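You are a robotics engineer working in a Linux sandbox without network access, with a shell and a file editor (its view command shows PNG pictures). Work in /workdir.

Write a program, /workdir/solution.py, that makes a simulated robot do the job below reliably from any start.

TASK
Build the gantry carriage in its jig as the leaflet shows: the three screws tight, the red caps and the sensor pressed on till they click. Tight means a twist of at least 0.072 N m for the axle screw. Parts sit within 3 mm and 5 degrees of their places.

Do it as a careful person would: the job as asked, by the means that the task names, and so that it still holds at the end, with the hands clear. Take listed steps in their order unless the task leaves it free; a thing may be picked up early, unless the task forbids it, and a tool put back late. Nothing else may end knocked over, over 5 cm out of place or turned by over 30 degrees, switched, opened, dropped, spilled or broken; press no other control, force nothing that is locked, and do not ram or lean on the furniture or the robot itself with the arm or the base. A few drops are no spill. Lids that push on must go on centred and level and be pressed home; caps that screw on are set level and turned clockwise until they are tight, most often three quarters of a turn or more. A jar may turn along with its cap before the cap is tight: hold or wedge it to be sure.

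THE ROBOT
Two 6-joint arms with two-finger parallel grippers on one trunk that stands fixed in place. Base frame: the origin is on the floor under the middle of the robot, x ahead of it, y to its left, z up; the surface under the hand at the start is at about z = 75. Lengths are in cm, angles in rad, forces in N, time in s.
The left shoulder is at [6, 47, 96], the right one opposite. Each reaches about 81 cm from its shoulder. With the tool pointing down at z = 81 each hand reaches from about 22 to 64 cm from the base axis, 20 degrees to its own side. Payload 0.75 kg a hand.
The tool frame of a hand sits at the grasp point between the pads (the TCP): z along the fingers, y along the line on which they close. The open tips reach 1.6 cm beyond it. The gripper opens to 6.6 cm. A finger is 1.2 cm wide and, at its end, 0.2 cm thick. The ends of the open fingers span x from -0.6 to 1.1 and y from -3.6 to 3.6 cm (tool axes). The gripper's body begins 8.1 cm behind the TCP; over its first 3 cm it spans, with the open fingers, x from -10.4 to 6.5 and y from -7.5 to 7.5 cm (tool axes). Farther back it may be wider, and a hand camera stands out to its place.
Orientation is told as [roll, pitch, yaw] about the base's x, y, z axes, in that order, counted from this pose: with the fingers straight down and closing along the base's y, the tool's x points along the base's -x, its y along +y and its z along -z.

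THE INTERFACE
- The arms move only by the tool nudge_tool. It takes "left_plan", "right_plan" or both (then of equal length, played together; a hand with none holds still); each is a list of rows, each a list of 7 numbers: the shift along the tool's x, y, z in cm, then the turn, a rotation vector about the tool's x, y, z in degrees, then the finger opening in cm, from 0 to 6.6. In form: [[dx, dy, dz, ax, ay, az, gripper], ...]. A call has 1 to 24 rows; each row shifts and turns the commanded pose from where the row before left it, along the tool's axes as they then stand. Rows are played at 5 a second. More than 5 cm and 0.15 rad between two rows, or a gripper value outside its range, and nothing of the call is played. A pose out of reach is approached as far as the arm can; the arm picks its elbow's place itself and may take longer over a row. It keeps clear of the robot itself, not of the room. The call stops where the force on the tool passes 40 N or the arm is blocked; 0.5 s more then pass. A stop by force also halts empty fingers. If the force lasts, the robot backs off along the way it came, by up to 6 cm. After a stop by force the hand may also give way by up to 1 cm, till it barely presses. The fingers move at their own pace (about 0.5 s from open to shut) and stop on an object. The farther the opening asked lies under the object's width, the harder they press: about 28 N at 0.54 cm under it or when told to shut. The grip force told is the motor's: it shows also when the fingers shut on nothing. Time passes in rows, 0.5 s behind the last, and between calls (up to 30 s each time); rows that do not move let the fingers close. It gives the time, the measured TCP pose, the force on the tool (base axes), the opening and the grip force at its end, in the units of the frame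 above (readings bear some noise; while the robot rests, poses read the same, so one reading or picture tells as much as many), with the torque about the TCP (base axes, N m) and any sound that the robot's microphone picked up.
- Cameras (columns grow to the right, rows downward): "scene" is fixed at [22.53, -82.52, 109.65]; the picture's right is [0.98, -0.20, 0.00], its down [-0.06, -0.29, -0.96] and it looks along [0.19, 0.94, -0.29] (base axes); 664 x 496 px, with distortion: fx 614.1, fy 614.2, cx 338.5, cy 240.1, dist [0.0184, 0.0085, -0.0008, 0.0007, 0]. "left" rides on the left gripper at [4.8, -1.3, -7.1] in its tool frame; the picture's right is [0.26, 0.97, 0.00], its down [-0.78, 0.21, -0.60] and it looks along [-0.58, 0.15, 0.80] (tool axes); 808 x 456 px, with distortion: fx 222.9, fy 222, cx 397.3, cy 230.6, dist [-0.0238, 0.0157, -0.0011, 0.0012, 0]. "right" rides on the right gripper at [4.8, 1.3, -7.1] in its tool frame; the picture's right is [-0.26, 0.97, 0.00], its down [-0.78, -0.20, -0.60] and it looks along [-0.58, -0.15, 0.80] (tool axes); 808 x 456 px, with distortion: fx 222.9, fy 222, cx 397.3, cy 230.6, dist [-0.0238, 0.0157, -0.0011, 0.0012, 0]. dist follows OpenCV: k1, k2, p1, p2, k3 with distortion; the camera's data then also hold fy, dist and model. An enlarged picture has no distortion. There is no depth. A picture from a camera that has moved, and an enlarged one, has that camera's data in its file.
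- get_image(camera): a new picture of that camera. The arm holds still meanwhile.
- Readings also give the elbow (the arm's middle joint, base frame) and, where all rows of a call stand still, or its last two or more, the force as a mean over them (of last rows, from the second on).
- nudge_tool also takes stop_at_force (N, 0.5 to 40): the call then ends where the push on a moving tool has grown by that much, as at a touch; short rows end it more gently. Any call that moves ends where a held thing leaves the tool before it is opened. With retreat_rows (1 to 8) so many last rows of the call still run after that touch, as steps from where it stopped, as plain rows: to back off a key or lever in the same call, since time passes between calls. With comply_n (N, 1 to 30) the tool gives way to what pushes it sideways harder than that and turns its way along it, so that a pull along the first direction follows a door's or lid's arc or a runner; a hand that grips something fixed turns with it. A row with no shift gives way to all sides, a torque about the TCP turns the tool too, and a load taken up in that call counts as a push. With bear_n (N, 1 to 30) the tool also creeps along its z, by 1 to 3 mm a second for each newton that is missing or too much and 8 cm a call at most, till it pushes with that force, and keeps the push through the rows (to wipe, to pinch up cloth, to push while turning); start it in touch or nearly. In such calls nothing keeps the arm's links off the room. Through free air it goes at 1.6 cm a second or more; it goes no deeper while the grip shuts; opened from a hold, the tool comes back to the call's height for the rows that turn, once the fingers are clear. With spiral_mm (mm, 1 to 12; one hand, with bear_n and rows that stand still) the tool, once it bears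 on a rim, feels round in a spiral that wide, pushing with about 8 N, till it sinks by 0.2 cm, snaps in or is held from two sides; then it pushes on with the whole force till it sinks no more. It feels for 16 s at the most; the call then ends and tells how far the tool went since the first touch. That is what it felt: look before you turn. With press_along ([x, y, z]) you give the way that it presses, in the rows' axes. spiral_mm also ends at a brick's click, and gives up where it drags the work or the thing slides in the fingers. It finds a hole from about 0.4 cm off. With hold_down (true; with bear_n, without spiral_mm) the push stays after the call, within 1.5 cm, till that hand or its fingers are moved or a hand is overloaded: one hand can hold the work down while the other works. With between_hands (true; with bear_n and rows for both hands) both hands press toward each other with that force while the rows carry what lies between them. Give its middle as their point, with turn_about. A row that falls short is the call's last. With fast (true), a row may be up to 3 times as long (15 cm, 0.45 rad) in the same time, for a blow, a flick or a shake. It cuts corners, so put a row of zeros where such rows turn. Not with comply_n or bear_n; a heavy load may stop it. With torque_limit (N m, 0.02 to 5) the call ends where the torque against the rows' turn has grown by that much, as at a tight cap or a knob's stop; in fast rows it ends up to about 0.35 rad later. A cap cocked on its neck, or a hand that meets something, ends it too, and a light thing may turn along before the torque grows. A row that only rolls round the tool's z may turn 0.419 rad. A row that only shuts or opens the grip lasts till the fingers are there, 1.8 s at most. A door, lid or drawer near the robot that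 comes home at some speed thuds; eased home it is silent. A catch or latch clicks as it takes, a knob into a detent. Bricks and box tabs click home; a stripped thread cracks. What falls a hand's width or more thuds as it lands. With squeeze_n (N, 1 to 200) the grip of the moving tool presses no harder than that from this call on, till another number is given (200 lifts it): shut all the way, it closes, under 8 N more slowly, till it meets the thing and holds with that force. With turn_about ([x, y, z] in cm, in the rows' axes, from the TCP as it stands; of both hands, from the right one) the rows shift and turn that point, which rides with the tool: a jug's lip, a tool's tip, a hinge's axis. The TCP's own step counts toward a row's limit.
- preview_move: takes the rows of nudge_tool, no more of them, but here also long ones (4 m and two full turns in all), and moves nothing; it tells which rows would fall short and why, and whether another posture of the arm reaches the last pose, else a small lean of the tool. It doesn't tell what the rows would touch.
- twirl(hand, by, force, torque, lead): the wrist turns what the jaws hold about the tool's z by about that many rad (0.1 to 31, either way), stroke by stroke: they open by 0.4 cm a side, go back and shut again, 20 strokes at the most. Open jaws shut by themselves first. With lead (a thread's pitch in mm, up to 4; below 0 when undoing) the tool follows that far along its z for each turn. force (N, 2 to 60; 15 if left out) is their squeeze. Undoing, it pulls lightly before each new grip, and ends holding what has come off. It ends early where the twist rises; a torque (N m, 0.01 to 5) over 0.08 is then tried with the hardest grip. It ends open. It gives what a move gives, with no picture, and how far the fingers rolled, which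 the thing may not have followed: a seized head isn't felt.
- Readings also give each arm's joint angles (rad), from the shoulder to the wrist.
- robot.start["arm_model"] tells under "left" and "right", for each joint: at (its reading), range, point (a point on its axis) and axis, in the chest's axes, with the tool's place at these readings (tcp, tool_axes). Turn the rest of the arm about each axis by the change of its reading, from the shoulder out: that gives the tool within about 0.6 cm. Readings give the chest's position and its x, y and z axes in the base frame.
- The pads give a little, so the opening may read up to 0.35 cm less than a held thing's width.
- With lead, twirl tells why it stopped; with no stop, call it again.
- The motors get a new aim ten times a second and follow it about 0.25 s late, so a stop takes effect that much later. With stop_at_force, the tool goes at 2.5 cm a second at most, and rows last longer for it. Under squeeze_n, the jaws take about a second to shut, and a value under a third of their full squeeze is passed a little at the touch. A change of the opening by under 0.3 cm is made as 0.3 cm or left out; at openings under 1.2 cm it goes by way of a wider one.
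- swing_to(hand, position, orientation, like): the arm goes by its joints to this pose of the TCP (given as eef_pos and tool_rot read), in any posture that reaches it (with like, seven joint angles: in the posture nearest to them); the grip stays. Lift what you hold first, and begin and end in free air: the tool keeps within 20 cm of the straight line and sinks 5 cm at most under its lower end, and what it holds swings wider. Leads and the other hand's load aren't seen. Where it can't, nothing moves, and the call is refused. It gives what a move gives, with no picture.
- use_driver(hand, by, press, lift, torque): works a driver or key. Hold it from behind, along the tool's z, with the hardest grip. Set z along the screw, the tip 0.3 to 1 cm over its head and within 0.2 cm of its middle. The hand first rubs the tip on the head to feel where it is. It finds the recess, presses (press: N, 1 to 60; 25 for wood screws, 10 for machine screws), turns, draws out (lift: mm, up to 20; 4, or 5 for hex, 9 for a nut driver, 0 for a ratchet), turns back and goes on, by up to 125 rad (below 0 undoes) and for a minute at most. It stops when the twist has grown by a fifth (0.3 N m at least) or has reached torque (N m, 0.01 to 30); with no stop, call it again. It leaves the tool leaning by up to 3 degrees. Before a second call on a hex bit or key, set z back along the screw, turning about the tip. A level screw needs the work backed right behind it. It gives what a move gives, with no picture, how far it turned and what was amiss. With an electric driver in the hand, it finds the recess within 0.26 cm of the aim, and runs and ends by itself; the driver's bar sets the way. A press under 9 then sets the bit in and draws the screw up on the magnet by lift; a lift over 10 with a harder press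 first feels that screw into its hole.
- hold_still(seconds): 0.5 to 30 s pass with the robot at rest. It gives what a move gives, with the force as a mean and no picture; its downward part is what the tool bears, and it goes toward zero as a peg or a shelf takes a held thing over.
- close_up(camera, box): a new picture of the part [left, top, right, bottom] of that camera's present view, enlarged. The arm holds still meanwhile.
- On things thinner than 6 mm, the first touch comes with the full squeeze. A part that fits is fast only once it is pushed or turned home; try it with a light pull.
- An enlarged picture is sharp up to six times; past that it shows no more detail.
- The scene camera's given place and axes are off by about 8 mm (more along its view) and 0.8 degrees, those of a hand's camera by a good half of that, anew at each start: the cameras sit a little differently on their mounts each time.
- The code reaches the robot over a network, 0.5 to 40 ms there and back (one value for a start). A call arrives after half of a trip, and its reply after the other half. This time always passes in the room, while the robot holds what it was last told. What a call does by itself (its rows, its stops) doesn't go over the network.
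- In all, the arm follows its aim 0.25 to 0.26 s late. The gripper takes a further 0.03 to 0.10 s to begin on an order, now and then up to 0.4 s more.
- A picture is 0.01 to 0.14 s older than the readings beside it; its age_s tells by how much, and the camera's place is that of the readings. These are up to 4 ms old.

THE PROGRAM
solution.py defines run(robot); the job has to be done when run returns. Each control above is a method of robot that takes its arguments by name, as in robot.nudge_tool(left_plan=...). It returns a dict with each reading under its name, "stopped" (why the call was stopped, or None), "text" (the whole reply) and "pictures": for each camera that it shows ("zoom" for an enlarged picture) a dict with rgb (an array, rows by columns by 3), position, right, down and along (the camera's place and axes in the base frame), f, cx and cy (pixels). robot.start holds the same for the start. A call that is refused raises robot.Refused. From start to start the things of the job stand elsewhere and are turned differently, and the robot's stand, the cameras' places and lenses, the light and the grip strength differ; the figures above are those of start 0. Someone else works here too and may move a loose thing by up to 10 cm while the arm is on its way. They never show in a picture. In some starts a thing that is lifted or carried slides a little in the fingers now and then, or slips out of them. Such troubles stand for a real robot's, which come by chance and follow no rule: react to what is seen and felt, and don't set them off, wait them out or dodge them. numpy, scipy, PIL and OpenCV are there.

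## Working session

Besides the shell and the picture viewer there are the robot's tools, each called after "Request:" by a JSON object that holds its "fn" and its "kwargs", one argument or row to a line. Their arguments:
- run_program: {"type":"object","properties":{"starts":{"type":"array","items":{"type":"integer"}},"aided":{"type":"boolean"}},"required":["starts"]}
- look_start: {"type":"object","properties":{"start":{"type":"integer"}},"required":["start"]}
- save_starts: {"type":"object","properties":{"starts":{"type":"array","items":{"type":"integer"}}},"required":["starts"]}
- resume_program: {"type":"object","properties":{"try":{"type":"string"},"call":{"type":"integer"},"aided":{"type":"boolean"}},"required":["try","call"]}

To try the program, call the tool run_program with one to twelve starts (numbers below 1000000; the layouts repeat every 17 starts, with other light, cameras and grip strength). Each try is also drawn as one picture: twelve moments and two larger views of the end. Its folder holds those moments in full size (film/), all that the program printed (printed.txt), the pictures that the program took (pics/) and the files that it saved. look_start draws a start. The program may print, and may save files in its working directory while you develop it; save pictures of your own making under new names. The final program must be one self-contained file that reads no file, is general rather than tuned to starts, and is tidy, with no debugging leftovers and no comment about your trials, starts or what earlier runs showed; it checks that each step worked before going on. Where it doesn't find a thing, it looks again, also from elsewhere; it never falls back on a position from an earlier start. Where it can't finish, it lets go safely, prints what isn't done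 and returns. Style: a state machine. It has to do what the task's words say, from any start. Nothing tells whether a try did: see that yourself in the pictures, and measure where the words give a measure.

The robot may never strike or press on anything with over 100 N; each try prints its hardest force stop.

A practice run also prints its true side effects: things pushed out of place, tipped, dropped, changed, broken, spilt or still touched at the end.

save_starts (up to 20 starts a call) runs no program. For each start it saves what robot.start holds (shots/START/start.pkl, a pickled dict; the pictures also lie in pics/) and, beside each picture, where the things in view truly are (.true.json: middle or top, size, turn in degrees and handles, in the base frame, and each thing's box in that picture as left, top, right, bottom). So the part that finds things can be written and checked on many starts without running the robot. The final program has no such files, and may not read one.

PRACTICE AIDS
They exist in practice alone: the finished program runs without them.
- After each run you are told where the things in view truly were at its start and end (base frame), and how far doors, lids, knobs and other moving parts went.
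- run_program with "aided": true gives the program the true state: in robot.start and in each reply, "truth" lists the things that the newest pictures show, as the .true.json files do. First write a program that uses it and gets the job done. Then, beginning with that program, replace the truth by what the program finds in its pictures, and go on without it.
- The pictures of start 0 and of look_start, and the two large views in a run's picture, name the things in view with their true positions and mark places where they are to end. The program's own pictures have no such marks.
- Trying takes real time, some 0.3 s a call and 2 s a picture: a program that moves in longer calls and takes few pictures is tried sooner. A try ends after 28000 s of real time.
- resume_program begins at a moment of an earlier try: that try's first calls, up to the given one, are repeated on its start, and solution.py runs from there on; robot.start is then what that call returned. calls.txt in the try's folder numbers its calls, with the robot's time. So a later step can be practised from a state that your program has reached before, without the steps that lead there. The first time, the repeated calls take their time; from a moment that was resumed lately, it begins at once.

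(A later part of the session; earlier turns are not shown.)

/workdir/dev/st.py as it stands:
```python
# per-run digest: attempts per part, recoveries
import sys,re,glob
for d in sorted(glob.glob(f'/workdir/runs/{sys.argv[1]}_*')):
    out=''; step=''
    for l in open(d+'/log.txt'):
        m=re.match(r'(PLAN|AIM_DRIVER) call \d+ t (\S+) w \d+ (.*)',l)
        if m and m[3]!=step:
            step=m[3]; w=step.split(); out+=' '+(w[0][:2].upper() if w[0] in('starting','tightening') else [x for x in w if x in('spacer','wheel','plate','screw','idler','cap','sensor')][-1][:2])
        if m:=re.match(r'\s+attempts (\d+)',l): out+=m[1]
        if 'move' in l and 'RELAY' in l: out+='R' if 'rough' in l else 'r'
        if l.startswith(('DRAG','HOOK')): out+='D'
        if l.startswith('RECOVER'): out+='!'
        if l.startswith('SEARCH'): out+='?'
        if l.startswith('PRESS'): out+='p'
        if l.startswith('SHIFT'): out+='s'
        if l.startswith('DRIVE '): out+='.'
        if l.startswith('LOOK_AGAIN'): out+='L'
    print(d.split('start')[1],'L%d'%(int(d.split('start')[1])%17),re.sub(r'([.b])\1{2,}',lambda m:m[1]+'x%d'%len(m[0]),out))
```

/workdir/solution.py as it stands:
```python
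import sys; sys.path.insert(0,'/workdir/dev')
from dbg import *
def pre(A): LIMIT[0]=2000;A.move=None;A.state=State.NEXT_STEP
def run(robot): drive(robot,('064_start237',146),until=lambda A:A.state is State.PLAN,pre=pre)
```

```bash
cd /workdir; cut -c1-200 runs/067_start237/log.txt | grep -v "pic #" | sed -n 1,160p
```

```text
NEXT_STEP call 146 t 0 w 79 
CLEAR call 146 t 0 w 79 
    move HOOK axle screw 25.6 [62.31 -3.57 75.28] [56.73 -1.44 75.28]
NEXT_STEP call 146 t 0 w 83 
TAKE_DRIVER call 146 t 0 w 83 
      way [[29.0, -45.0, 103.0], [49.0, -15.0, 92.0], [49.0, -15.0, 92.0]] 3.5
    driver 0.99 [ 0.09  0.78 -1.06] [ 0.37 -0.65 -0.12]
      step [-0.83 -0.17  0.94] [ 0.04 -0.37 -0.43] None [ 2.3  2.1 -2. ]
    gripped 4.16 [-0.83 -0.27  0.83]
LIFT_DRIVER call 153 t 167.0 w 93 
    driver 0.87 [ 0.24  0.2  -0.17] [ 0.12 -0.13  0.18]
STEP_DONE call 157 t 171.3 w 98 
NEXT_STEP call 157 t 171.3 w 98 
HOOK call 157 t 171.3 w 98 
      way [[49.0, -8.0, 100.0], [64.0, -4.0, 94.0], [64.0, -4.0, 94.0]] 3.5
    driver 0.82 [-0.03 -0.06 -0.03] [-0.04  0.05  0.14]
    confirmed 0.96 [-0.28  1.66  0.  ]
      step [ 2.46 -0.3   2.48] [-0.01 -0.15  0.05] None [-11.7 -13.4   1. ]
      step [1.09 0.57 1.44] [0.13 0.43 0.06] None [-0.8 -1.3 -4.3]
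      step [0.92 0.04 1.45] [-0.2   0.56  0.05] None [ 7.9  8.8 -5.4]
      step [1.29 0.67 0.23] [0.34 0.21 0.26] 0 [-11.5 -13.4   0.4]
    hooked [0.01 0.98 0.15] [10.1 13.  -7.9]
    confirmed 0.13 [ 5.4  -2.26  0.  ]
STEP_DONE call 169 t 185.1 w 114 
NEXT_STEP call 169 t 185.1 w 114 
RETURN_DRIVER call 169 t 185.1 w 114 
      way [[58.0, -2.0, 94.0], [49.0, -8.0, 100.0], [49.0, -15.0, 100.0]] 3.5
    driver 0.89 [0.2  0.02 0.  ] [ 0.02 -0.11 -0.04]
      step [-0.33 -1.42 -2.54] [ 0.01  0.1  -0.01] None [-1.8 -2.6  0.8]
      step [ 0.38 -1.11 -0.42] [ 0.24 -0.33 -0.14] None [-0.7  0.1 -5.2]
      step [ 0.83 -0.41  0.63] [ 0.11 -0.66 -0.04] None [-1.1 -0.5 -4.9]
      step [ 0.65  1.22 -0.56] [ 0.38 -0.74  0.34] 0 [-3.8 -2.7  0.1]
      step [0.59 0.44 0.02] [ 0.37 -0.1  -0.25] 0 [ 1.2  1.4 -0.1]
      wobble [-0.21 -0.41 -1.36] [0.14 0.13 0.02] [-1.7 -0.5  1.6]
    driver 0.99 [ 0.03  1.58 -0.95] [ 0.39 -0.8   0.21]
STEP_DONE call 185 t 201.6 w 130 
NEXT_STEP call 185 t 201.6 w 130 
CLEAR call 185 t 201.6 w 130 
SEARCH call 185 t 201.6 w 130 
      way [[29.0, 45.0, 103.0], [29.0, 45.0, 103.0], [29.0, 45.0, 103.0]] 3.5
      way [[49.0, -15.0, 92.0], [29.0, -45.0, 103.0], [29.0, -45.0, 103.0]] 3.5
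    identify round spacer 0.10 0.24 [69.73 27.16 75.55] grey
    identify guide wheel 0.10 0.67 [68.83 27.55 75.6 ] grey
    identify axle screw 0.40 0.45 [69.54 27.94 75.44] grey
    identify round spacer 0.17 0.93 [57.82 -0.64 75.55] grey
    identify axle screw 0.94 1.00 [58.57 -1.   75.44] grey
    identify round spacer 0.11 0.57 [69.32 27.72 75.55] grey
    identify guide wheel 0.07 0.65 [69.11 27.49 75.6 ] grey
    identify axle screw 0.41 0.32 [69.3  27.64 75.44] yellow
    identify home sensor 0.07 0.41 [33.74 14.62 75.83] black
    identify round spacer 0.13 0.35 [69.94 27.53 75.55] grey
    identify axle screw 0.41 0.42 [69.67 27.71 75.44] grey
    identify home sensor 0.02 0.49 [38.98 21.74 75.83] black
    identify home sensor 0.02 0.40 [31.07  3.67 75.83] black
    identify idler cap 1.00 0.93 [ 41.73 -26.72  75.6 ] red
    identify idler cap 1.00 0.96 [43.52 -5.78 75.6 ] red
    identify idler cap 0.08 0.72 [ 41.99 -26.9   75.6 ] red
    identify home sensor 0.05 0.41 [ 39.6  -11.33  75.83] black
    identify round spacer 0.16 0.33 [67.28 -2.97 75.55] grey
    identify guide wheel 0.08 0.45 [67.   -3.08 75.6 ] grey
    identify axle screw 0.40 0.29 [67.2  -3.17 75.44] grey
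    identify idler cap 0.98 0.97 [ 41.6  -26.86  75.6 ] red
parts [4, 2, 3, 1, 3, 2, 2, 1]
NEXT_STEP call 280 t 295.2 w 212 
CLEAR call 280 t 295.2 w 212 
    move left axle screw RELAY rough 8.9 [57.98 -0.46 75.28] [50.4  28.96 75.28] tilts [48, 48]
APPROACH call 280 t 295.2 w 216 
      way [[29.0, 45.0, 103.0], [58.0, -1.0, 80.0], [58.0, -1.0, 80.0]] 3.5
    edges 0.79 [-0.42 -0.08  0.28]
    located 0.89 [1.57 0.04 0.28]
    edges 0.80 [-0.57 -0.2   0.26]
      step [-2.16 -1.82 -0.45] [ 0.22  0.16 -0.34] None [-3.   3.3  3.6]
      step [-0.65  0.21 -0.36] [ 0.16  0.26 -0.12] None [ 6.8 -2.9 -4.1]
    edges 0.90 [-0.54 -0.41  0.18]
    located 0.90 [0.27 0.1  0.18]
    edges 0.91 [-1.06  0.16  0.46]
PICK call 288 t 307.0 w 224 
      step [-0.28  0.5  -1.27] [0.17 0.04 0.26] None [-11.6   8.5   3.9]
      step [ 1.12 -1.6   3.09] [-0.22 -0.08  0.29] 5 [ 0.9 -1.   3.9]
      step [-1.76 -0.14 -2.59] [ 0.2  -0.02  0.69] 5 [-12.2   9.6  13. ]
    felt 0.08 [-1.76 -0.14 -0.76]
      step [-0.7   0.21 -3.99] [0.06 0.34 0.03] 0 [12.9 -8.2 -6.8]
      step [-0.28 -1.02  0.79] [-0.31  0.18 -0.01] 0 [-6.5  5.1  3. ]
      step [-1.99  1.75 -4.77] [0.33 0.67 0.03] 0 [-1.3  1.7  0.4]
      step [ 0.3  -0.33  0.71] [0.2  0.53 0.15] 0 [ 7.5 -5.9 -2.9]
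      step [-0.28 -0.19 -0.45] [ 0.06 -0.01 -0.1 ] 1.0001592701254867 [-12.2   9.4   6. ]
    gripped 0.78 [-3.14  2.77  1.19]
SET_DOWN call 299 t 317.0 w 230 
      way [[59.0, 6.0, 80.0], [55.0, 24.0, 82.0], [50.0, 28.0, 80.0]] 3.5
      step [ 1.29 -0.07  0.98] [ 0.4   0.26 -0.27] 0 [-2.7 -0.2  3.9]
      step [-0.6  -2.45  1.91] [-0.76  0.88 -0.52] 5 [-2.   0.7  2.2]
      step [ 0.24 -2.32  0.01] [ 0.17 -0.13 -0.27] 5 [-9.5  4.1 12.4]
      step [ 0.22 -2.26 -2.36] [ 0.01  0.05 -0.13] 5 [0.5 1.6 9.3]
NEXT_STEP call 308 t 327.5 w 239 
CLEAR call 308 t 327.5 w 239 
STEP_DONE call 308 t 327.5 w 241 
NEXT_STEP call 308 t 327.5 w 241 
```

```bash
cd /workdir; cp -r dev/src dev/src_bak_068; dev/rs 0 0 False "LIMIT[0]=9000"; cat solution.py
```

```text
import sys; sys.path.insert(0,'/workdir/dev')
from dbg import *
def pre(A): LIMIT[0]=9000
def run(robot): drive(robot,None,until=lambda A:False,pre=pre)
```

Request:
{"fn": "run_program", "kwargs": {
  "starts": [239,240,241,242,244,247,249,250,251,253,254,258]
}}

```text
start 239: the program ran to its end; ended at 995 s after 871 calls; force stops 0; side effects: none; picture: runs/068_start239/film.png
truly, at the start (base frame, cm): round spacer middle [56.6, -11.3, 75.5], turned -157.0 degrees; round spacer middle [48.6, 5.7, 75.5], turned -23.0 degrees; hexagon spacer middle [26.3, 7.6, 75.5], turned -156.0 degrees; round spacer middle [44.8, 8.4, 75.5], turned -116.0 degrees; round spacer middle [57.2, 21.8, 75.5], turned 110.0 degrees; hexagon spacer middle [23.3, 32.0, 75.5], turned 80.0 degrees; guide wheel middle [43.5, 17.9, 75.5], turned 2.0 degrees; guide wheel middle [47.1, 33.9, 75.5], turned 137.0 degrees; guide wheel middle [46.7, 26.5, 75.5], turned 69.0 degrees; tool plate middle [28.1, 19.3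, 76.6], turned 100.0 degrees; belt idler middle [50.4, -6.6, 75.7], turned 178.0 degrees; belt idler middle [36.7, -23.1, 75.7], turned 5.0 degrees; axle screw middle [24.9, -8.2, 75.3], turned 51.0 degrees; axle screw middle [35.2, -27.6, 75.3], turned -51.0 degrees; axle screw middle [22.2, -25.2, 75.3], turned -165.0 degrees; idler cap middle [32.5, -31.6, 75.5], turned -165.0 degrees
truly, at the end (base frame, cm): round spacer middle [43.1, -8.4, 76.9], turned 172.0 degrees; hexagon spacer middle [35.9, -4.2, 76.9], turned 30.0 degrees; guide wheel middle [35.9, -4.2, 77.9], turned 178.0 degrees; guide wheel middle [43.1, -8.4, 77.9], turned 162.0 degrees; tool plate middle [39.5, -4.2, 81.0], turned -90.0 degrees; belt idler middle [37.5, -8.0, 81.1], turned -91.0 degrees; belt idler middle [37.6, -0.4, 81.1], turned -94.0 degrees; axle screw middle [43.1, -8.4, 79.8], turned 148.0 degrees; axle screw middle [43.1, 0.0, 79.8], turned 144.0 degrees; axle screw middle [35.9, -4.2, 79.8], turned -57.0 degrees; idler cap middle [37.5, -0.4, 82.4], turned -17.0 degrees; idler cap middle [37.5, -8.0, 82.4], turned 117.0 degrees; home sensor middle [43.3, -4.2, 81.3], turned 89.0 degrees; cross screwdriver middle [51.5, -33.3, 85.1], turned -90.0 degrees; electric cross screwdriver middle [51.2, -25.0, 90.9], turned -90.0 degrees; way bar (green end pushed in: it drives in; red: o middle [50.8, -25.0, 85.8], slid to 0.5 (shut -0.5, open 0.5)
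truly, parts that move: way bar (green end pushed in: it drives in; red: o slides from -5 (shut) to 5 (open) mm: 5 at the start, 5 to 5 on the way, 5 at the end
left 0 DONE calls 871 cpu 81 wall 1481 recov 0 | way [[37.0, -7.0, 90.0], [29.0, -45.0, 103.0], [29.0, -45.0, 103.0]] 3.5

start 240: the program ran to its end; ended at 1100 s after 942 calls; force stops 0; side effects: none; picture: runs/068_start240/film.png
truly, at the start (base frame, cm): round spacer middle [55.0, -9.8, 75.5], turned -167.0 degrees; round spacer middle [36.2, 17.9, 75.5], turned -166.0 degrees; hexagon spacer middle [56.3, 35.3, 75.5], turned -36.0 degrees; round spacer middle [23.7, 3.4, 75.5], turned 50.0 degrees; round spacer middle [31.9, 33.5, 75.5], turned -17.0 degrees; hexagon spacer middle [37.5, 13.9, 75.5], turned -122.0 degrees; guide wheel middle [39.7, 34.4, 75.5], turned -7.0 degrees; guide wheel middle [49.7, 6.4, 75.5], turned -130.0 degrees; guide wheel middle [46.5, 40.2, 75.5], turned -69.0 degrees; tool plate middle [25.5, 20.8, 76.6], turned -90.0 degrees; belt idler middle [22.4, -1.6, 75.7], turned -159.0 degrees; belt idler middle [29.6, 2.6, 75.7], turned -78.0 degrees; axle screw middle [51.9, -1.2, 75.3], turned 75.0 degrees; axle screw middle [31.7, -13.7, 75.3], turned 178.0 degrees; axle screw middle [26.0, -4.2, 75.3], turned 149.0 degrees; idler cap middle [59.1, -3.3, 75.5], turned -58.0 degrees
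truly, at the end (base frame, cm): round spacer middle [43.1, 4.9, 76.9], turned 100.0 degrees; hexagon spacer middle [35.9, 0.7, 76.9], turned 152.0 degrees; guide wheel middle [43.1, -3.5, 77.9], turned 158.0 degrees; guide wheel middle [35.9, 0.7, 77.9], turned 99.0 degrees; guide wheel middle [43.1, 4.9, 77.9], turned 2.0 degrees; tool plate middle [39.5, 0.7, 81.0], turned -90.0 degrees; belt idler middle [37.5, 4.5, 81.1], turned -94.0 degrees; belt idler middle [37.5, -3.1, 81.1], turned -7.0 degrees; axle screw middle [35.9, 0.7, 79.8], turned 130.0 degrees; axle screw middle [43.1, -3.5, 79.8], turned 115.0 degrees; axle screw middle [43.1, 4.9, 79.8], turned 115.0 degrees; idler cap middle [37.5, -3.1, 82.4], turned -81.0 degrees; idler cap middle [37.5, 4.5, 82.4], turned -35.0 degrees; home sensor middle [43.3, 0.7, 81.3], turned 90.0 degrees; cross screwdriver middle [51.5, -28.3, 85.1], turned -90.0 degrees; electric cross screwdriver middle [51.7, -19.9, 90.9], turned -90.0 degrees
left 0 DONE calls 942 cpu 92 wall 1517 recov 0 | way [[37.0, -3.0, 90.0], [29.0, -45.0, 103.0], [29.0, -45.0, 103.0]] 3.5

start 241: the program ran to its end; ended at 1126 s after 911 calls; force stops 1, the hardest at 40 N; side effects: none; picture: runs/068_start241/film.png
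truly, at the start (base frame, cm): round spacer middle [41.9, -12.4, 75.5], turned -148.0 degrees; round spacer middle [50.8, 17.1, 75.5], turned 27.0 degrees; hexagon spacer middle [63.4, 15.4, 75.5], turned -120.0 degrees; round spacer middle [55.9, -5.3, 75.5], turned -27.0 degrees; round spacer middle [36.8, 34.9, 75.5], turned -85.0 degrees; hexagon spacer middle [61.6, 26.4, 75.5], turned 136.0 degrees; guide wheel middle [61.3, -7.4, 75.5], turned -99.0 degrees; guide wheel middle [60.2, 34.3, 75.5], turned 3.0 degrees; guide wheel middle [60.3, 10.2, 75.5], turned 166.0 degrees; tool plate middle [40.2, 25.1, 76.6], turned -176.0 degrees; belt idler middle [35.2, -27.6, 75.7], turned 113.0 degrees; belt idler middle [60.7, 2.8, 75.7], turned -113.0 degrees; axle screw middle [31.1, 8.4, 75.3], turned -103.0 degrees; axle screw middle [37.1, -13.0, 75.3], turned -38.0 degrees; axle screw middle [42.2, -17.0, 75.3], turned 132.0 degrees; idler cap middle [51.0, -10.2, 75.5], turned 49.0 degrees
truly, at the end (base frame, cm): round spacer middle [48.0, 1.6, 76.9], turned 118.0 degrees; round spacer middle [48.1, 10.0, 76.9], turned 147.0 degrees; hexagon spacer middle [40.8, 5.8, 76.9], turned 30.0 degrees; guide wheel middle [40.9, 5.8, 77.9], turned 173.0 degrees; guide wheel middle [48.1, 10.0, 77.9], turned 124.0 degrees; guide wheel middle [48.0, 1.6, 77.9], turned 88.0 degrees; tool plate middle [44.5, 5.8, 81.0], turned -90.0 degrees; belt idler middle [42.4, 2.1, 81.1], turned -64.0 degrees; belt idler middle [42.5, 9.6, 81.1], turned -142.0 degrees; axle screw middle [48.1, 10.0, 79.8], turned -81.0 degrees; axle screw middle [48.1, 1.6, 79.8], turned 127.0 degrees; axle screw middle [40.9, 5.8, 79.8], turned 67.0 degrees; idler cap middle [42.4, 2.0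, 82.4], turned 157.0 degrees; idler cap middle [42.5, 9.6, 82.4], turned 43.0 degrees; home sensor middle [48.3, 5.8, 81.3], turned 89.0 degrees; cross screwdriver middle [56.5, -23.3, 85.1], turned -90.0 degrees
left 0 DONE calls 911 cpu 84 wall 1565 recov 8 | way [[42.0, 2.0, 90.0], [29.0, -45.0, 103.0], [29.0, -45.0, 103.0]] 3.5

start 242: the program ran to its end; ended at 1079 s after 929 calls; force stops 0; side effects: none; picture: runs/068_start242/film.png
truly, at the start (base frame, cm): round spacer middle [56.0, 21.5, 75.5], turned 177.0 degrees; round spacer middle [58.3, 42.2, 75.5], turned -107.0 degrees; hexagon spacer middle [44.5, 22.0, 75.5], turned -97.0 degrees; round spacer middle [44.5, -6.2, 75.5], turned 132.0 degrees; round spacer middle [57.3, -3.7, 75.5], turned 3.0 degrees; hexagon spacer middle [60.5, 15.5, 75.5], turned 151.0 degrees; guide wheel middle [48.6, 36.4, 75.5], turned 68.0 degrees; guide wheel middle [58.5, 8.7, 75.5], turned -23.0 degrees; guide wheel middle [35.9, 42.3, 75.5], turned 124.0 degrees; tool plate middle [32.4, 27.2, 76.6], turned -111.0 degrees; belt idler middle [31.7, 12.9, 75.7], turned -14.0 degrees; belt idler middle [28.4, -4.6, 75.7], turned -25.0 degrees; axle screw middle [53.8, -6.3, 75.3], turned -5.0 degrees; axle screw middle [43.2, -24.9, 75.3], turned 144.0 degrees; axle screw middle [45.2, -5.0, 75.4], turned -166.0 degrees; idler cap middle [57.6, 0.9, 75.5], turned 9.0 degrees
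truly, at the end (base frame, cm): round spacer middle [48.1, 1.6, 76.9], turned -159.0 degrees; hexagon spacer middle [40.9, 5.8, 76.9], turned -30.0 degrees; hexagon spacer middle [40.9, 5.8, 79.0], turned -88.0 degrees; guide wheel middle [40.9, 5.8, 77.9], turned -103.0 degrees; guide wheel middle [48.1, 1.6, 77.9], turned -127.0 degrees; tool plate middle [44.5, 5.8, 81.0], turned -90.0 degrees; belt idler middle [42.5, 9.6, 81.1], turned 123.0 degrees; belt idler middle [42.5, 2.0, 81.1], turned 3.0 degrees; axle screw middle [40.9, 5.8, 79.8], turned 100.0 degrees; axle screw middle [48.1, 1.6, 79.8], turned 157.0 degrees; axle screw middle [48.1, 10.0, 79.8], turned -60.0 degrees; idler cap middle [42.5, 9.6, 82.4], turned -158.0 degrees; idler cap middle [42.5, 2.0, 82.4], turned 11.0 degrees; home sensor middle [48.3, 5.8, 81.3], turned 90.0 degrees; cross screwdriver middle [56.5, -23.3, 85.1], turned -90.0 degrees; electric cross screwdriver middle [56.8, -15.0, 90.9], turned -90.0 degrees
left 0 DONE calls 929 cpu 111 wall 1514 recov 0 | way [[42.0, 2.0, 91.0], [29.0, -45.0, 103.0], [29.0, -45.0, 103.0]] 3.5

start 244: the program ran to its end; ended at 1138 s after 980 calls; force stops 0; side effects: none; picture: runs/068_start244/film.png
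truly, at the start (base frame, cm): round spacer middle [30.0, -1.2, 75.5], turned 79.0 degrees; round spacer middle [30.8, -7.9, 75.5], turned -163.0 degrees; hexagon spacer middle [60.8, 8.9, 75.5], turned -99.0 degrees; round spacer middle [37.6, -21.4, 75.5], turned -153.0 degrees; round spacer middle [53.1, 5.8, 75.5], turned 127.0 degrees; hexagon spacer middle [49.7, 35.9, 75.5], turned 32.0 degrees; guide wheel middle [41.6, 32.4, 75.5], turned 21.0 degrees; guide wheel middle [62.4, 15.7, 75.5], turned -15.0 degrees; guide wheel middle [54.6, 28.6, 75.5], turned 142.0 degrees; tool plate middle [36.4, 17.3, 76.6], turned 60.0 degrees; belt idler middle [40.3, -36.2, 75.7], turned -120.0 degrees; belt idler middle [38.9, -30.4, 75.7], turned -172.0 degrees; axle screw middle [54.6, -12.0, 75.3], turned 52.0 degrees; axle screw middle [59.2, -13.1, 75.3], turned 24.0 degrees; axle screw middle [61.6, -0.4, 75.3], turned -38.0 degrees; idler cap middle [56.7, -7.3, 75.5], turned 163.0 degrees
truly, at the end (base frame, cm): round spacer middle [48.2, 0.0, 79.0], turned 63.0 degrees; hexagon spacer middle [41.0, -4.2, 76.9], turned -151.0 degrees; round spacer middle [48.1, 0.0, 76.9], turned 80.0 degrees; guide wheel middle [48.1, 0.0, 77.9], turned 142.0 degrees; guide wheel middle [40.9, -4.2, 77.9], turned 151.0 degrees; guide wheel middle [48.1, -8.4, 77.9], turned -8.0 degrees; tool plate middle [44.5, -4.2, 81.0], turned -90.0 degrees; belt idler middle [42.5, -8.0, 81.1], turned 116.0 degrees; belt idler middle [42.5, -0.4, 81.1], turned 59.0 degrees; axle screw middle [40.9, -4.2, 79.8], turned 57.0 degrees; axle screw middle [48.1, -8.4, 79.8], turned 159.0 degrees; axle screw middle [48.1, 0.0, 79.8], turned 72.0 degrees; idler cap middle [42.5, -8.0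, 82.4], turned 105.0 degrees; idler cap middle [42.5, -0.4, 82.4], turned 89.0 degrees; home sensor middle [48.3, -4.2, 81.3], turned 90.0 degrees; cross screwdriver middle [56.5, -33.3, 85.1], turned -90.0 degrees
left 0 DONE calls 980 cpu 90 wall 1523 recov 4 | way [[42.0, -8.0, 89.0], [29.0, -45.0, 103.0], [29.0, -45.0, 103.0]] 3.5

start 247: the program ran to its end; ended at 1086 s after 922 calls; force stops 0; side effects: none; picture: runs/068_start247/film.png
truly, at the start (base frame, cm): round spacer middle [27.1, -9.5, 75.5], turned 35.0 degrees; round spacer middle [43.2, 15.3, 75.5], turned 42.0 degrees; hexagon spacer middle [55.1, -5.0, 75.5], turned 140.0 degrees; round spacer middle [55.9, -13.0, 75.5], turned 166.0 degrees; round spacer middle [54.8, 4.0, 75.5], turned -94.0 degrees; hexagon spacer middle [50.9, -16.2, 75.5], turned 3.0 degrees; guide wheel middle [45.7, 5.2, 75.5], turned 12.0 degrees; guide wheel middle [29.1, 2.0, 75.5], turned 137.0 degrees; guide wheel middle [50.2, 19.9, 75.5], turned -154.0 degrees; tool plate middle [30.9, 15.0, 76.6], turned 49.0 degrees; belt idler middle [33.9, -47.1, 75.7], turned -85.0 degrees; belt idler middle [32.4, -28.5, 75.7], turned -35.0 degrees; axle screw middle [50.5, -10.0, 75.3], turned -4.0 degrees; axle screw middle [39.7, -25.6, 75.3], turned -15.0 degrees; axle screw middle [48.1, -2.6, 75.3], turned -39.0 degrees; idler cap middle [28.8, -39.5, 75.5], turned 125.0 degrees
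truly, at the end (base frame, cm): round spacer middle [43.0, -13.5, 76.9], turned 83.0 degrees; round spacer middle [43.1, -13.4, 79.0], turned -68.0 degrees; hexagon spacer middle [35.9, -9.2, 76.9], turned -30.0 degrees; guide wheel middle [43.0, -13.5, 77.9], turned -124.0 degrees; guide wheel middle [35.9, -9.2, 77.9], turned -66.0 degrees; tool plate middle [39.4, -9.3, 81.0], turned -90.0 degrees; belt idler middle [37.4, -13.1, 81.1], turned -44.0 degrees; belt idler middle [37.5, -5.5, 81.1], turned 66.0 degrees; axle screw middle [35.9, -9.2, 79.8], turned 152.0 degrees; axle screw middle [43.1, -5.1, 79.8], turned 169.0 degrees; axle screw middle [43.1, -13.5, 79.8], turned -7.0 degrees; idler cap middle [37.5, -5.4, 82.4], turned -89.0 degrees; idler cap middle [37.4, -13.0, 82.4], turned 54.0 degrees; home sensor middle [43.2, -9.3, 81.3], turned 89.0 degrees; cross screwdriver middle [51.5, -38.3, 85.1], turned -90.0 degrees; electric cross screwdriver middle [51.8, -30.2, 90.9], turned -90.0 degrees
left 0 DONE calls 922 cpu 97 wall 1468 recov 0 | way [[38.0, -12.0, 89.0], [29.0, -45.0, 103.0], [29.0, -45.0, 103.0]] 3.5

start 249: the program ran to its end; ended at 1085 s after 974 calls; force stops 0; side effects: none; picture: runs/068_start249/film.png
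truly, at the start (base frame, cm): round spacer middle [48.5, 20.6, 75.5], turned -98.0 degrees; round spacer middle [31.5, 11.1, 75.5], turned 97.0 degrees; hexagon spacer middle [55.9, 14.4, 75.5], turned -160.0 degrees; round spacer middle [41.9, 21.1, 75.5], turned 134.0 degrees; round spacer middle [31.0, 26.4, 75.5], turned -126.0 degrees; hexagon spacer middle [60.4, 2.1, 75.5], turned -87.0 degrees; guide wheel middle [33.1, 3.8, 75.5], turned -153.0 degrees; guide wheel middle [55.7, 25.6, 75.5], turned -108.0 degrees; guide wheel middle [51.6, 32.8, 75.5], turned 112.0 degrees; tool plate middle [36.8, 39.7, 76.6], turned -137.0 degrees; belt idler middle [42.0, 27.4, 75.7], turned 82.0 degrees; belt idler middle [56.1, -0.7, 75.7], turned 68.0 degrees; axle screw middle [32.3, -1.8, 75.3], turned 172.0 degrees; axle screw middle [37.9, -18.9, 75.3], turned -163.0 degrees; axle screw middle [29.7, -9.2, 75.3], turned 130.0 degrees; idler cap middle [54.5, 20.8, 75.5], turned -17.0 degrees
truly, at the end (base frame, cm): round spacer middle [48.1, 10.0, 79.0], turned 8.0 degrees; hexagon spacer middle [40.9, 5.8, 76.9], turned 88.0 degrees; round spacer middle [48.1, 10.0, 76.9], turned -22.0 degrees; round spacer middle [48.0, 1.6, 76.9], turned 57.0 degrees; guide wheel middle [48.0, 1.6, 77.9], turned -53.0 degrees; guide wheel middle [40.9, 5.8, 77.9], turned 55.0 degrees; guide wheel middle [48.1, 10.0, 77.9], turned -22.0 degrees; tool plate middle [44.5, 5.8, 81.0], turned -90.0 degrees; belt idler middle [42.5, 9.6, 81.1], turned 19.0 degrees; belt idler middle [42.5, 2.0, 81.1], turned 102.0 degrees; axle screw middle [48.1, 1.6, 79.8], turned 154.0 degrees; axle screw middle [48.1, 10.0, 79.8], turned 155.0 degrees; axle screw middle [40.9, 5.8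, 79.8], turned 45.0 degrees; idler cap middle [42.5, 9.6, 82.4], turned 174.0 degrees; idler cap middle [42.5, 2.0, 82.4], turned -151.0 degrees; home sensor middle [48.3, 5.8, 81.3], turned 91.0 degrees
left 0 DONE calls 974 cpu 94 wall 1529 recov 1 | way [[29.0, -45.0, 106.0], [29.0, -45.0, 103.0], [29.0, -45.0, 103.0]] 3.5

start 250: the program ran to its end; ended at 1166 s after 1002 calls; force stops 0; side effects: none; picture: runs/068_start250/film.png
truly, at the start (base frame, cm): round spacer middle [45.6, 31.6, 75.5], turned -162.0 degrees; round spacer middle [25.9, 2.5, 75.5], turned -40.0 degrees; hexagon spacer middle [52.6, 16.5, 75.5], turned -66.0 degrees; round spacer middle [39.1, 28.6, 75.5], turned -146.0 degrees; round spacer middle [47.9, -16.2, 75.5], turned 180.0 degrees; hexagon spacer middle [43.1, 25.1, 75.5], turned 66.0 degrees; guide wheel middle [52.5, -3.1, 75.5], turned -168.0 degrees; guide wheel middle [56.2, 3.1, 75.5], turned 18.0 degrees; guide wheel middle [39.3, 10.0, 75.5], turned -24.0 degrees; tool plate middle [27.5, 14.7, 76.6], turned -89.0 degrees; belt idler middle [33.4, -32.2, 75.7], turned 136.0 degrees; belt idler middle [27.5, -18.3, 75.7], turned -113.0 degrees; axle screw middle [35.0, -19.4, 75.3], turned -147.0 degrees; axle screw middle [52.5, -8.3, 75.3], turned 90.0 degrees; axle screw middle [48.5, -11.7, 75.3], turned 88.0 degrees; idler cap middle [56.7, -13.8, 75.5], turned -101.0 degrees
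truly, at the end (base frame, cm): round spacer middle [43.1, 0.0, 76.9], turned 13.0 degrees; round spacer middle [43.1, 0.0, 79.0], turned -33.0 degrees; hexagon spacer middle [35.9, -4.2, 76.9], turned -150.0 degrees; guide wheel middle [43.2, -8.4, 77.9], turned -98.0 degrees; guide wheel middle [35.9, -4.2, 77.9], turned 79.0 degrees; guide wheel middle [43.1, 0.0, 77.9], turned 171.0 degrees; tool plate middle [39.6, -4.2, 81.0], turned -90.0 degrees; belt idler middle [37.5, -0.4, 81.1], turned 43.0 degrees; belt idler middle [37.6, -8.0, 81.1], turned -114.0 degrees; axle screw middle [43.1, 0.0, 79.8], turned -74.0 degrees; axle screw middle [35.9, -4.3, 79.8], turned 5.0 degrees; axle screw middle [43.1, -8.4, 79.8], turned 128.0 degrees; idler cap middle [37.6, -8.0, 82.4], turned 78.0 degrees; idler cap middle [37.6, -0.4, 82.4], turned 25.0 degrees; home sensor middle [43.4, -4.2, 81.3], turned 89.0 degrees; cross screwdriver middle [51.5, -33.3, 85.1], turned -90.0 degrees
left 0 DONE calls 1002 cpu 100 wall 1564 recov 0 | way [[39.0, -8.0, 89.0], [29.0, -45.0, 103.0], [29.0, -45.0, 103.0]] 3.5

start 251: the program ran to its end; ended at 1018 s after 871 calls; force stops 0; side effects: none; picture: runs/068_start251/film.png
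truly, at the start (base frame, cm): round spacer middle [56.9, 13.2, 75.5], turned -167.0 degrees; round spacer middle [56.9, -2.5, 75.5], turned 107.0 degrees; hexagon spacer middle [66.0, 27.9, 75.5], turned 15.0 degrees; round spacer middle [37.2, 29.4, 75.5], turned 96.0 degrees; round spacer middle [31.4, 0.8, 75.5], turned 110.0 degrees; hexagon spacer middle [46.2, 24.0, 75.5], turned -152.0 degrees; guide wheel middle [45.2, 15.2, 75.5], turned -58.0 degrees; guide wheel middle [39.2, 35.4, 75.5], turned 108.0 degrees; guide wheel middle [58.6, 18.6, 75.5], turned -82.0 degrees; tool plate middle [31.7, 14.9, 76.6], turned -92.0 degrees; belt idler middle [54.9, -10.5, 75.7], turned 103.0 degrees; belt idler middle [45.4, -37.0, 75.7], turned 162.0 degrees; axle screw middle [52.1, -15.0, 75.3], turned 30.0 degrees; axle screw middle [55.8, 4.5, 75.3], turned -52.0 degrees; axle screw middle [29.3, -15.8, 75.3], turned 170.0 degrees; idler cap middle [40.6, -37.1, 75.5], turned -43.0 degrees
truly, at the end (base frame, cm): round spacer middle [48.1, -0.1, 79.0], turned -178.0 degrees; round spacer middle [48.1, -0.1, 76.9], turned -91.0 degrees; hexagon spacer middle [40.9, -4.2, 76.9], turned -91.0 degrees; guide wheel middle [48.0, -8.5, 77.9], turned 25.0 degrees; guide wheel middle [48.1, -0.1, 77.9], turned -82.0 degrees; guide wheel middle [40.9, -4.2, 77.9], turned -131.0 degrees; tool plate middle [44.5, -4.3, 81.0], turned -90.0 degrees; belt idler middle [42.5, -8.0, 81.1], turned -159.0 degrees; belt idler middle [42.5, -0.5, 81.1], turned -5.0 degrees; axle screw middle [48.1, -8.5, 79.8], turned -111.0 degrees; axle screw middle [40.9, -4.2, 79.8], turned -26.0 degrees; axle screw middle [48.1, -0.1, 79.8], turned 135.0 degrees; idler cap middle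 [42.5, -0.5, 82.4], turned -104.0 degrees; idler cap middle [42.5, -8.1, 82.4], turned 100.0 degrees; home sensor middle [48.3, -4.3, 81.3], turned 90.0 degrees; cross screwdriver middle [56.5, -33.3, 85.1], turned -90.0 degrees
left 0 DONE calls 871 cpu 81 wall 1417 recov 0 | way [[43.0, -9.0, 89.0], [29.0, -45.0, 103.0], [29.0, -45.0, 103.0]] 3.5

start 253: the program ran to its end; ended at 995 s after 865 calls; force stops 0; side effects: none; picture: runs/068_start253/film.png
truly, at the start (base frame, cm): round spacer middle [46.3, 6.6, 75.5], turned 81.0 degrees; round spacer middle [38.2, -16.2, 75.5], turned -166.0 degrees; hexagon spacer middle [27.1, 0.6, 75.5], turned -81.0 degrees; round spacer middle [41.1, 10.6, 75.5], turned 105.0 degrees; round spacer middle [27.3, 5.0, 75.5], turned 139.0 degrees; hexagon spacer middle [46.3, 11.0, 75.5], turned 16.0 degrees; guide wheel middle [26.5, -10.8, 75.5], turned -28.0 degrees; guide wheel middle [36.3, 34.8, 75.5], turned -108.0 degrees; guide wheel middle [46.7, 32.7, 75.5], turned 67.0 degrees; tool plate middle [28.2, 17.9, 76.6], turned -86.0 degrees; belt idler middle [50.9, -6.7, 75.7], turned 110.0 degrees; belt idler middle [32.0, -27.8, 75.7], turned -143.0 degrees; axle screw middle [23.1, -18.7, 75.3], turned -54.0 degrees; axle screw middle [39.1, -35.6, 75.3], turned -56.0 degrees; axle screw middle [39.2, -40.9, 75.3], turned 1.0 degrees; idler cap middle [53.9, -15.3, 75.5], turned 111.0 degrees
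truly, at the end (base frame, cm): guide wheel middle [43.1, -8.4, 77.9], turned 60.0 degrees; guide wheel middle [35.9, -4.2, 77.9], turned 76.0 degrees; guide wheel middle [43.1, 0.0, 77.9], turned -110.0 degrees; tool plate middle [39.6, -4.2, 81.0], turned -90.0 degrees; belt idler middle [37.5, -8.0, 81.1], turned -173.0 degrees; belt idler middle [37.6, -0.3, 81.1], turned 102.0 degrees; axle screw middle [35.9, -4.2, 79.8], turned 0.0 degrees; axle screw middle [43.1, -8.4, 79.8], turned 105.0 degrees; axle screw middle [43.1, 0.0, 79.8], turned 159.0 degrees; idler cap middle [37.6, -8.0, 82.4], turned -14.0 degrees; idler cap middle [37.6, -0.4, 82.4], turned -121.0 degrees; home sensor middle [43.4, -4.2, 81.3], turned 89.0 degrees; cross screwdriver middle [51.5, -33.3, 85.1], turned -90.0 degrees; electric cross screwdriver middle [51.7, -25.0, 90.9], turned -89.0 degrees; way bar (green end pushed in: it drives in; red: o middle [51.1, -25.0, 85.9], slid to 0.5 (shut -0.5, open 0.5); electric cross screwdriver shaft middle [51.5, -25.0, 80.5], turned to -7021.4 degrees (shut 0.0, open 360.0)
truly, parts that move: way bar (green end pushed in: it drives in; red: o slides from -5 (shut) to 5 (open) mm: 5 at the start, 5 to 5 on the way, 5 at the end; electric cross screwdriver shaft turns from 0 (shut) to 360 (open) degrees: -0 at the start, -7021.4 to -0 on the way, -7021.4 at the end
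left 0 DONE calls 865 cpu 81 wall 1444 recov 0 | way [[38.0, -8.0, 90.0], [29.0, -45.0, 103.0], [29.0, -45.0, 103.0]] 3.5

start 254: the program ran to its end; ended at 1187 s after 1003 calls; force stops 0; side effects: none; picture: runs/068_start254/film.png
truly, at the start (base frame, cm): round spacer middle [47.5, 34.3, 75.5], turned -3.0 degrees; round spacer middle [41.5, 32.1, 75.5], turned -117.0 degrees; hexagon spacer middle [57.6, 23.7, 75.5], turned -85.0 degrees; round spacer middle [55.5, 32.9, 75.5], turned 65.0 degrees; round spacer middle [30.5, 36.2, 75.5], turned 46.0 degrees; hexagon spacer middle [53.2, 20.9, 75.5], turned -128.0 degrees; guide wheel middle [28.9, 13.8, 75.5], turned -173.0 degrees; guide wheel middle [57.5, 4.5, 75.5], turned -122.0 degrees; guide wheel middle [46.7, 18.4, 75.5], turned -160.0 degrees; tool plate middle [30.7, 24.7, 76.6], turned -91.0 degrees; belt idler middle [29.0, -31.0, 75.7], turned -83.0 degrees; belt idler middle [26.4, 3.2, 75.7], turned -70.0 degrees; axle screw middle [29.9, -10.5, 75.3], turned -41.0 degrees; axle screw middle [31.8, -18.2, 75.3], turned 83.0 degrees; axle screw middle [62.8, -3.7, 75.3], turned 88.0 degrees; idler cap middle [41.3, -26.8, 75.5], turned -132.0 degrees
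truly, at the end (base frame, cm): round spacer middle [48.1, 10.0, 79.0], turned -152.0 degrees; round spacer middle [48.1, 10.0, 76.9], turned 101.0 degrees; round spacer middle [48.1, 1.6, 76.9], turned 172.0 degrees; hexagon spacer middle [40.9, 5.8, 76.9], turned 90.0 degrees; guide wheel middle [48.1, 10.0, 77.9], turned -36.0 degrees; guide wheel middle [40.9, 5.9, 77.9], turned 161.0 degrees; guide wheel middle [48.1, 1.6, 77.9], turned -34.0 degrees; tool plate middle [44.5, 5.8, 81.0], turned -90.0 degrees; belt idler middle [42.5, 2.0, 81.1], turned 94.0 degrees; belt idler middle [42.5, 9.6, 81.1], turned 80.0 degrees; axle screw middle [48.1, 1.6, 79.8], turned 101.0 degrees; axle screw middle [48.1, 10.0, 79.8], turned -133.0 degrees; axle screw middle [40.9, 5.8, 79.8], turned -14.0 degrees; idler cap middle [42.5, 9.6, 82.4], turned 53.0 degrees; idler cap middle [42.5, 2.0, 82.4], turned -81.0 degrees; home sensor middle [48.3, 5.8, 81.3], turned 90.0 degrees
left 0 DONE calls 1003 cpu 103 wall 1635 recov 0 | way [[43.0, 1.0, 89.0], [29.0, -45.0, 103.0], [29.0, -45.0, 103.0]] 3.5

start 258: the program ran to its end; ended at 1206 s after 987 calls; force stops 0; side effects: none; picture: runs/068_start258/film.png
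truly, at the start (base frame, cm): round spacer middle [41.9, -12.4, 75.5], turned -148.0 degrees; round spacer middle [50.8, 17.1, 75.5], turned 27.0 degrees; hexagon spacer middle [63.4, 15.4, 75.5], turned -120.0 degrees; round spacer middle [55.9, -5.3, 75.5], turned -27.0 degrees; round spacer middle [36.8, 34.9, 75.5], turned -85.0 degrees; hexagon spacer middle [61.6, 26.4, 75.5], turned 136.0 degrees; guide wheel middle [61.3, -7.4, 75.5], turned -99.0 degrees; guide wheel middle [60.2, 34.3, 75.5], turned 3.0 degrees; guide wheel middle [60.3, 10.2, 75.5], turned 166.0 degrees; tool plate middle [40.2, 25.1, 76.6], turned -176.0 degrees; belt idler middle [35.2, -27.6, 75.7], turned 113.0 degrees; belt idler middle [60.7, 2.8, 75.7], turned -113.0 degrees; axle screw middle [31.1, 8.4, 75.3], turned -103.0 degrees; axle screw middle [37.1, -13.0, 75.3], turned -38.0 degrees; axle screw middle [42.2, -17.0, 75.3], turned 132.0 degrees; idler cap middle [51.0, -10.2, 75.5], turned 49.0 degrees
truly, at the end (base frame, cm): round spacer middle [48.1, 10.0, 79.0], turned -78.0 degrees; round spacer middle [48.1, 1.5, 76.9], turned -99.0 degrees; round spacer middle [48.1, 10.0, 76.9], turned 132.0 degrees; hexagon spacer middle [40.9, 5.8, 76.9], turned 30.0 degrees; guide wheel middle [40.9, 5.8, 77.9], turned -25.0 degrees; guide wheel middle [48.1, 10.0, 77.9], turned 118.0 degrees; guide wheel middle [48.1, 1.6, 77.9], turned 133.0 degrees; tool plate middle [44.5, 5.8, 81.0], turned -90.0 degrees; belt idler middle [42.5, 2.0, 81.1], turned -18.0 degrees; belt idler middle [42.5, 9.6, 81.1], turned -147.0 degrees; axle screw middle [48.1, 10.0, 79.8], turned -98.0 degrees; axle screw middle [48.1, 1.6, 79.8], turned 143.0 degrees; axle screw middle [40.9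, 5.8, 79.8], turned 65.0 degrees; idler cap middle [42.5, 2.0, 82.4], turned 132.0 degrees; idler cap middle [42.5, 9.6, 82.4], turned 51.0 degrees; home sensor middle [48.3, 5.8, 81.3], turned 90.0 degrees
left 0 DONE calls 987 cpu 91 wall 1604 recov 0 | way [[43.0, 2.0, 89.0], [29.0, -45.0, 103.0], [29.0, -45.0, 103.0]] 3.5
```

```bash
cd /workdir; python3 dev/st.py 068; for s in 241 244 249; do echo == $s; grep -n -B12 -A3 "^RECOVER" runs/068_start$s/log.txt | grep -v "pic #\|  step \|  way " | cut -c1-170 | head -90; done
```

```text
239 L1  sp1 sp1 sp1 wh1 wh1 wh1 sp1 sp1 sp1 pl sc1 scr1 scr1 TI. TI. TI. id1 id1 ser2 ca1p ca1
240 L2 R sp1 sp1 sp1 wh1 wh1 wh1 sp1 sp1 sp1 pl sc1 scr1 scr3 TI. TI. TI. id1 id1 serr3 ca1 ca1
241 L3 RD sp1 sp1 sp1 wh1 wh1 wh1 sp1 sp2 sp1 pl sc1 sc1 scr1!!!!!!!! TI. TI. TI. id1 id1 ser1 ca1 ca1
242 L4 R sp1 sp1 sp1 wh1 wh1 wh1 spr1 sp1 sp1 pl scrr1 sc1 scr1 TI. TI. TI. id1 id1 ser1 ca1 ca1
244 L6 R sp!1 sp1 sp2 wh1 wh1 wh!1 sp!!2 sp2 sp1 pl sc1 sc1 scr1 TI. TI. TI. id1 id1 ser2 ca1 ca1
247 L9 RR sp2 sp1 sp1 wh1 wh1 wh1 sp1 sp1 sp1 pl scr1 scr1 scr1 TI. TI. TI. id1 id1 ser1 ca1 ca1
249 L11  sp1 sp1 sp1 wh1 wh1 wh!?1 sp1 sp1 sp1 pl sc2 sc1 sc1 TI. TI. TI. id1 id1 serr1 ca1 ca1p
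250 L12 ? sp1 sp1 sp1 wh1 wh1 wh1 sp1 sp1 sp1 pl scr1 scr1 scr1 TI. TI.. TI. id1 id1 serr1 ca1 ca1
251 L13  sp1 sp1 sp1 wh2 wh1 wh1 sp1 sp1 sp1 pl sc1 scr1 scr1 TI. TI. TI. id2 id1 ser2 ca1 ca1
253 L15  sp1 sp1 sp1 wh1 wh1 wh1 sp1 sp1 sp1 pl sc2 sc2 scr1 TI. TI. TI. id1 id1 serr1 ca1 ca1
254 L16 DR sp1 sp1 sp1 wh1 wh1 wh1 sp1 sp1 sp3 pls scr1 sc1 scr1 TI. TI. TI. id2 id1 serr1 ca2 ca1
258 L3 RD sp2 sp1 sp1 wh3 wh1 wh1 sp1 sp1 sp2 pl sc1 sc1 scr1 TI. TI. TI. id1 id1 ser3 ca1 ca1
== 241
672-NEXT_STEP call 605 t 740.8 w 894 
673-TAKE_DRIVER call 605 t 740.8 w 894 
677-    driver 0.99 [-3.65 -3.08 -3.04] [-0.58  0.19 -0.1 ]
680-    gripped 4.16 [-0.38 -0.01  1.23]
681-LIFT_DRIVER call 615 t 759.5 w 906 
682-      !! 616 stopped in row 8 (right hand): the force on the tool passed its limit  []
683-taking the electric driver: the right arm was stopped: stopped in row 8 (right hand): the force on the tool passed its limit at 40 N (the readings are from after the 
684:RECOVER call 617 t 762.3 w 909 
685:RECOVER_DRIVER call 617 t 762.3 w 909 
686-    drawn 0.9326549048199411 [  7.6   8.7 -13.9]
687-    drawn 0.003195672086590662 [  5.1   4.1 -18.7]
688-    drawn -0.016979115306057224 [ 10.5   7.1 -20.3]
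689-    drawn -0.027326593373913965 [  7.1   6.  -19.9]
690-taking the electric driver: the bit sticks in the screw
691:RECOVER call 625 t 773.0 w 919 
692:RECOVER_DRIVER call 625 t 773.0 w 919 
693-    drawn 0.007838108625577433 [  9.9   6.7 -20.7]
694-    drawn 0.005706532574748735 [ 10.1   6.  -20.8]
695-    drawn 0.00796303151842892 [ 11.1   7.2 -19.7]
696-    drawn -0.026361018693691562 [ 12.    6.6 -21.5]
697-taking the electric driver: the bit sticks in the screw
698:RECOVER call 633 t 784.0 w 931 
699:RECOVER_DRIVER call 633 t 784.0 w 931 
700-    drawn -0.008401246584085698 [ 13.2   7.1 -21.5]
701-    drawn 0.005041548583307076 [ 13.4   7.8 -20.9]
702-    drawn -0.013585732482667368 [ 15.2   8.8 -21.5]
703-      !! 641 stopped in row 11 (right hand): the held thing left the tool; the comm []
704-taking the electric driver: the right arm was stopped: stopped in row 11 (right hand): the held thing left the tool; the commanded pose is now the measured one
705:RECOVER call 642 t 796.4 w 943 
706:RECOVER_DRIVER call 642 t 796.4 w 943 
707-NEXT_STEP call 645 t 799.9 w 946 
708-TAKE_DRIVER call 645 t 799.9 w 946 
== 244
137-    located 0.70 [-0.56  1.44 -3.08]
139-PICK call 181 t 206.8 w 210 
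142-    gripped 1.48 [-0.45 -0.31 -0.87]
144-    held 0.47 [-0.59  0.93  2.51] [-0.64  0.65 -0.57]
145-lower round spacer on the rear left post: the round spacer does not sit between the fingers
146:RECOVER call 187 t 211.3 w 214 
147-SET_DOWN call 188 t 212.8 w 216 
--
376-    gripped 3.71 [-2.86  1.93 -5.83]
378-    held 0.77 [0.83 0.01 0.01] [-1.3   0.14 -0.48]
379-FIT call 370 t 439.4 w 448 
381-      !! 371 stopped in row 24 (left hand): the held thing left the tool; the comma []
382-guide wheel on the front post: the left arm was stopped: stopped in row 24 (left hand): the held thing left the tool; the commanded pose is now the measured one
383:RECOVER call 372 t 446.4 w 454 
386-    identify round spacer 0.53 0.00 [55.94  0.27 75.55] grey
--
435-    located 0.78 [ 0.12 -1.47 -2.74]
438-PICK call 413 t 486.6 w 501 
441-    gripped 1.48 [ 1.66  1.02 -0.49]
443-    held 0.47 [0.1  0.29 0.54] [-0.3  -2.73 -0.14]
444-upper round spacer on the rear left post: the round spacer does not sit between the fingers
445:RECOVER call 419 t 491.4 w 506 
446-SET_DOWN call 420 t 492.9 w 507 
--
465-PICK call 439 t 515.8 w 524 
471-    gripped 1.44 [-1.26  0.14 -5.58]
473-    held 0.49 [ 1.54 -0.9  -1.58] [-0.17  1.34 -0.09]
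474-upper round spacer on the rear left post: the round spacer does not sit between the fingers
475:RECOVER call 448 t 522.5 w 530 
476-SET_DOWN call 449 t 524.0 w 531 
== 249
286-    located 0.67 [ 0.77 -1.2   0.83]
288-PICK call 289 t 326.3 w 353 
292-    gripped 3.75 [-0.45  1.04  0.56]
293-      !! 294 stopped in row 4 (left hand): the held thing left the tool; the comman []
294-guide wheel on the front post: the left arm was stopped: stopped in row 4 (left hand): the held thing left the tool; the commanded pose is now the measured one
295:RECOVER call 295 t 332.4 w 357 
297-NEXT_STEP call 300 t 335.8 w 360 
298-PLAN call 300 t 335.8 w 360 guide wheel on the front post
```

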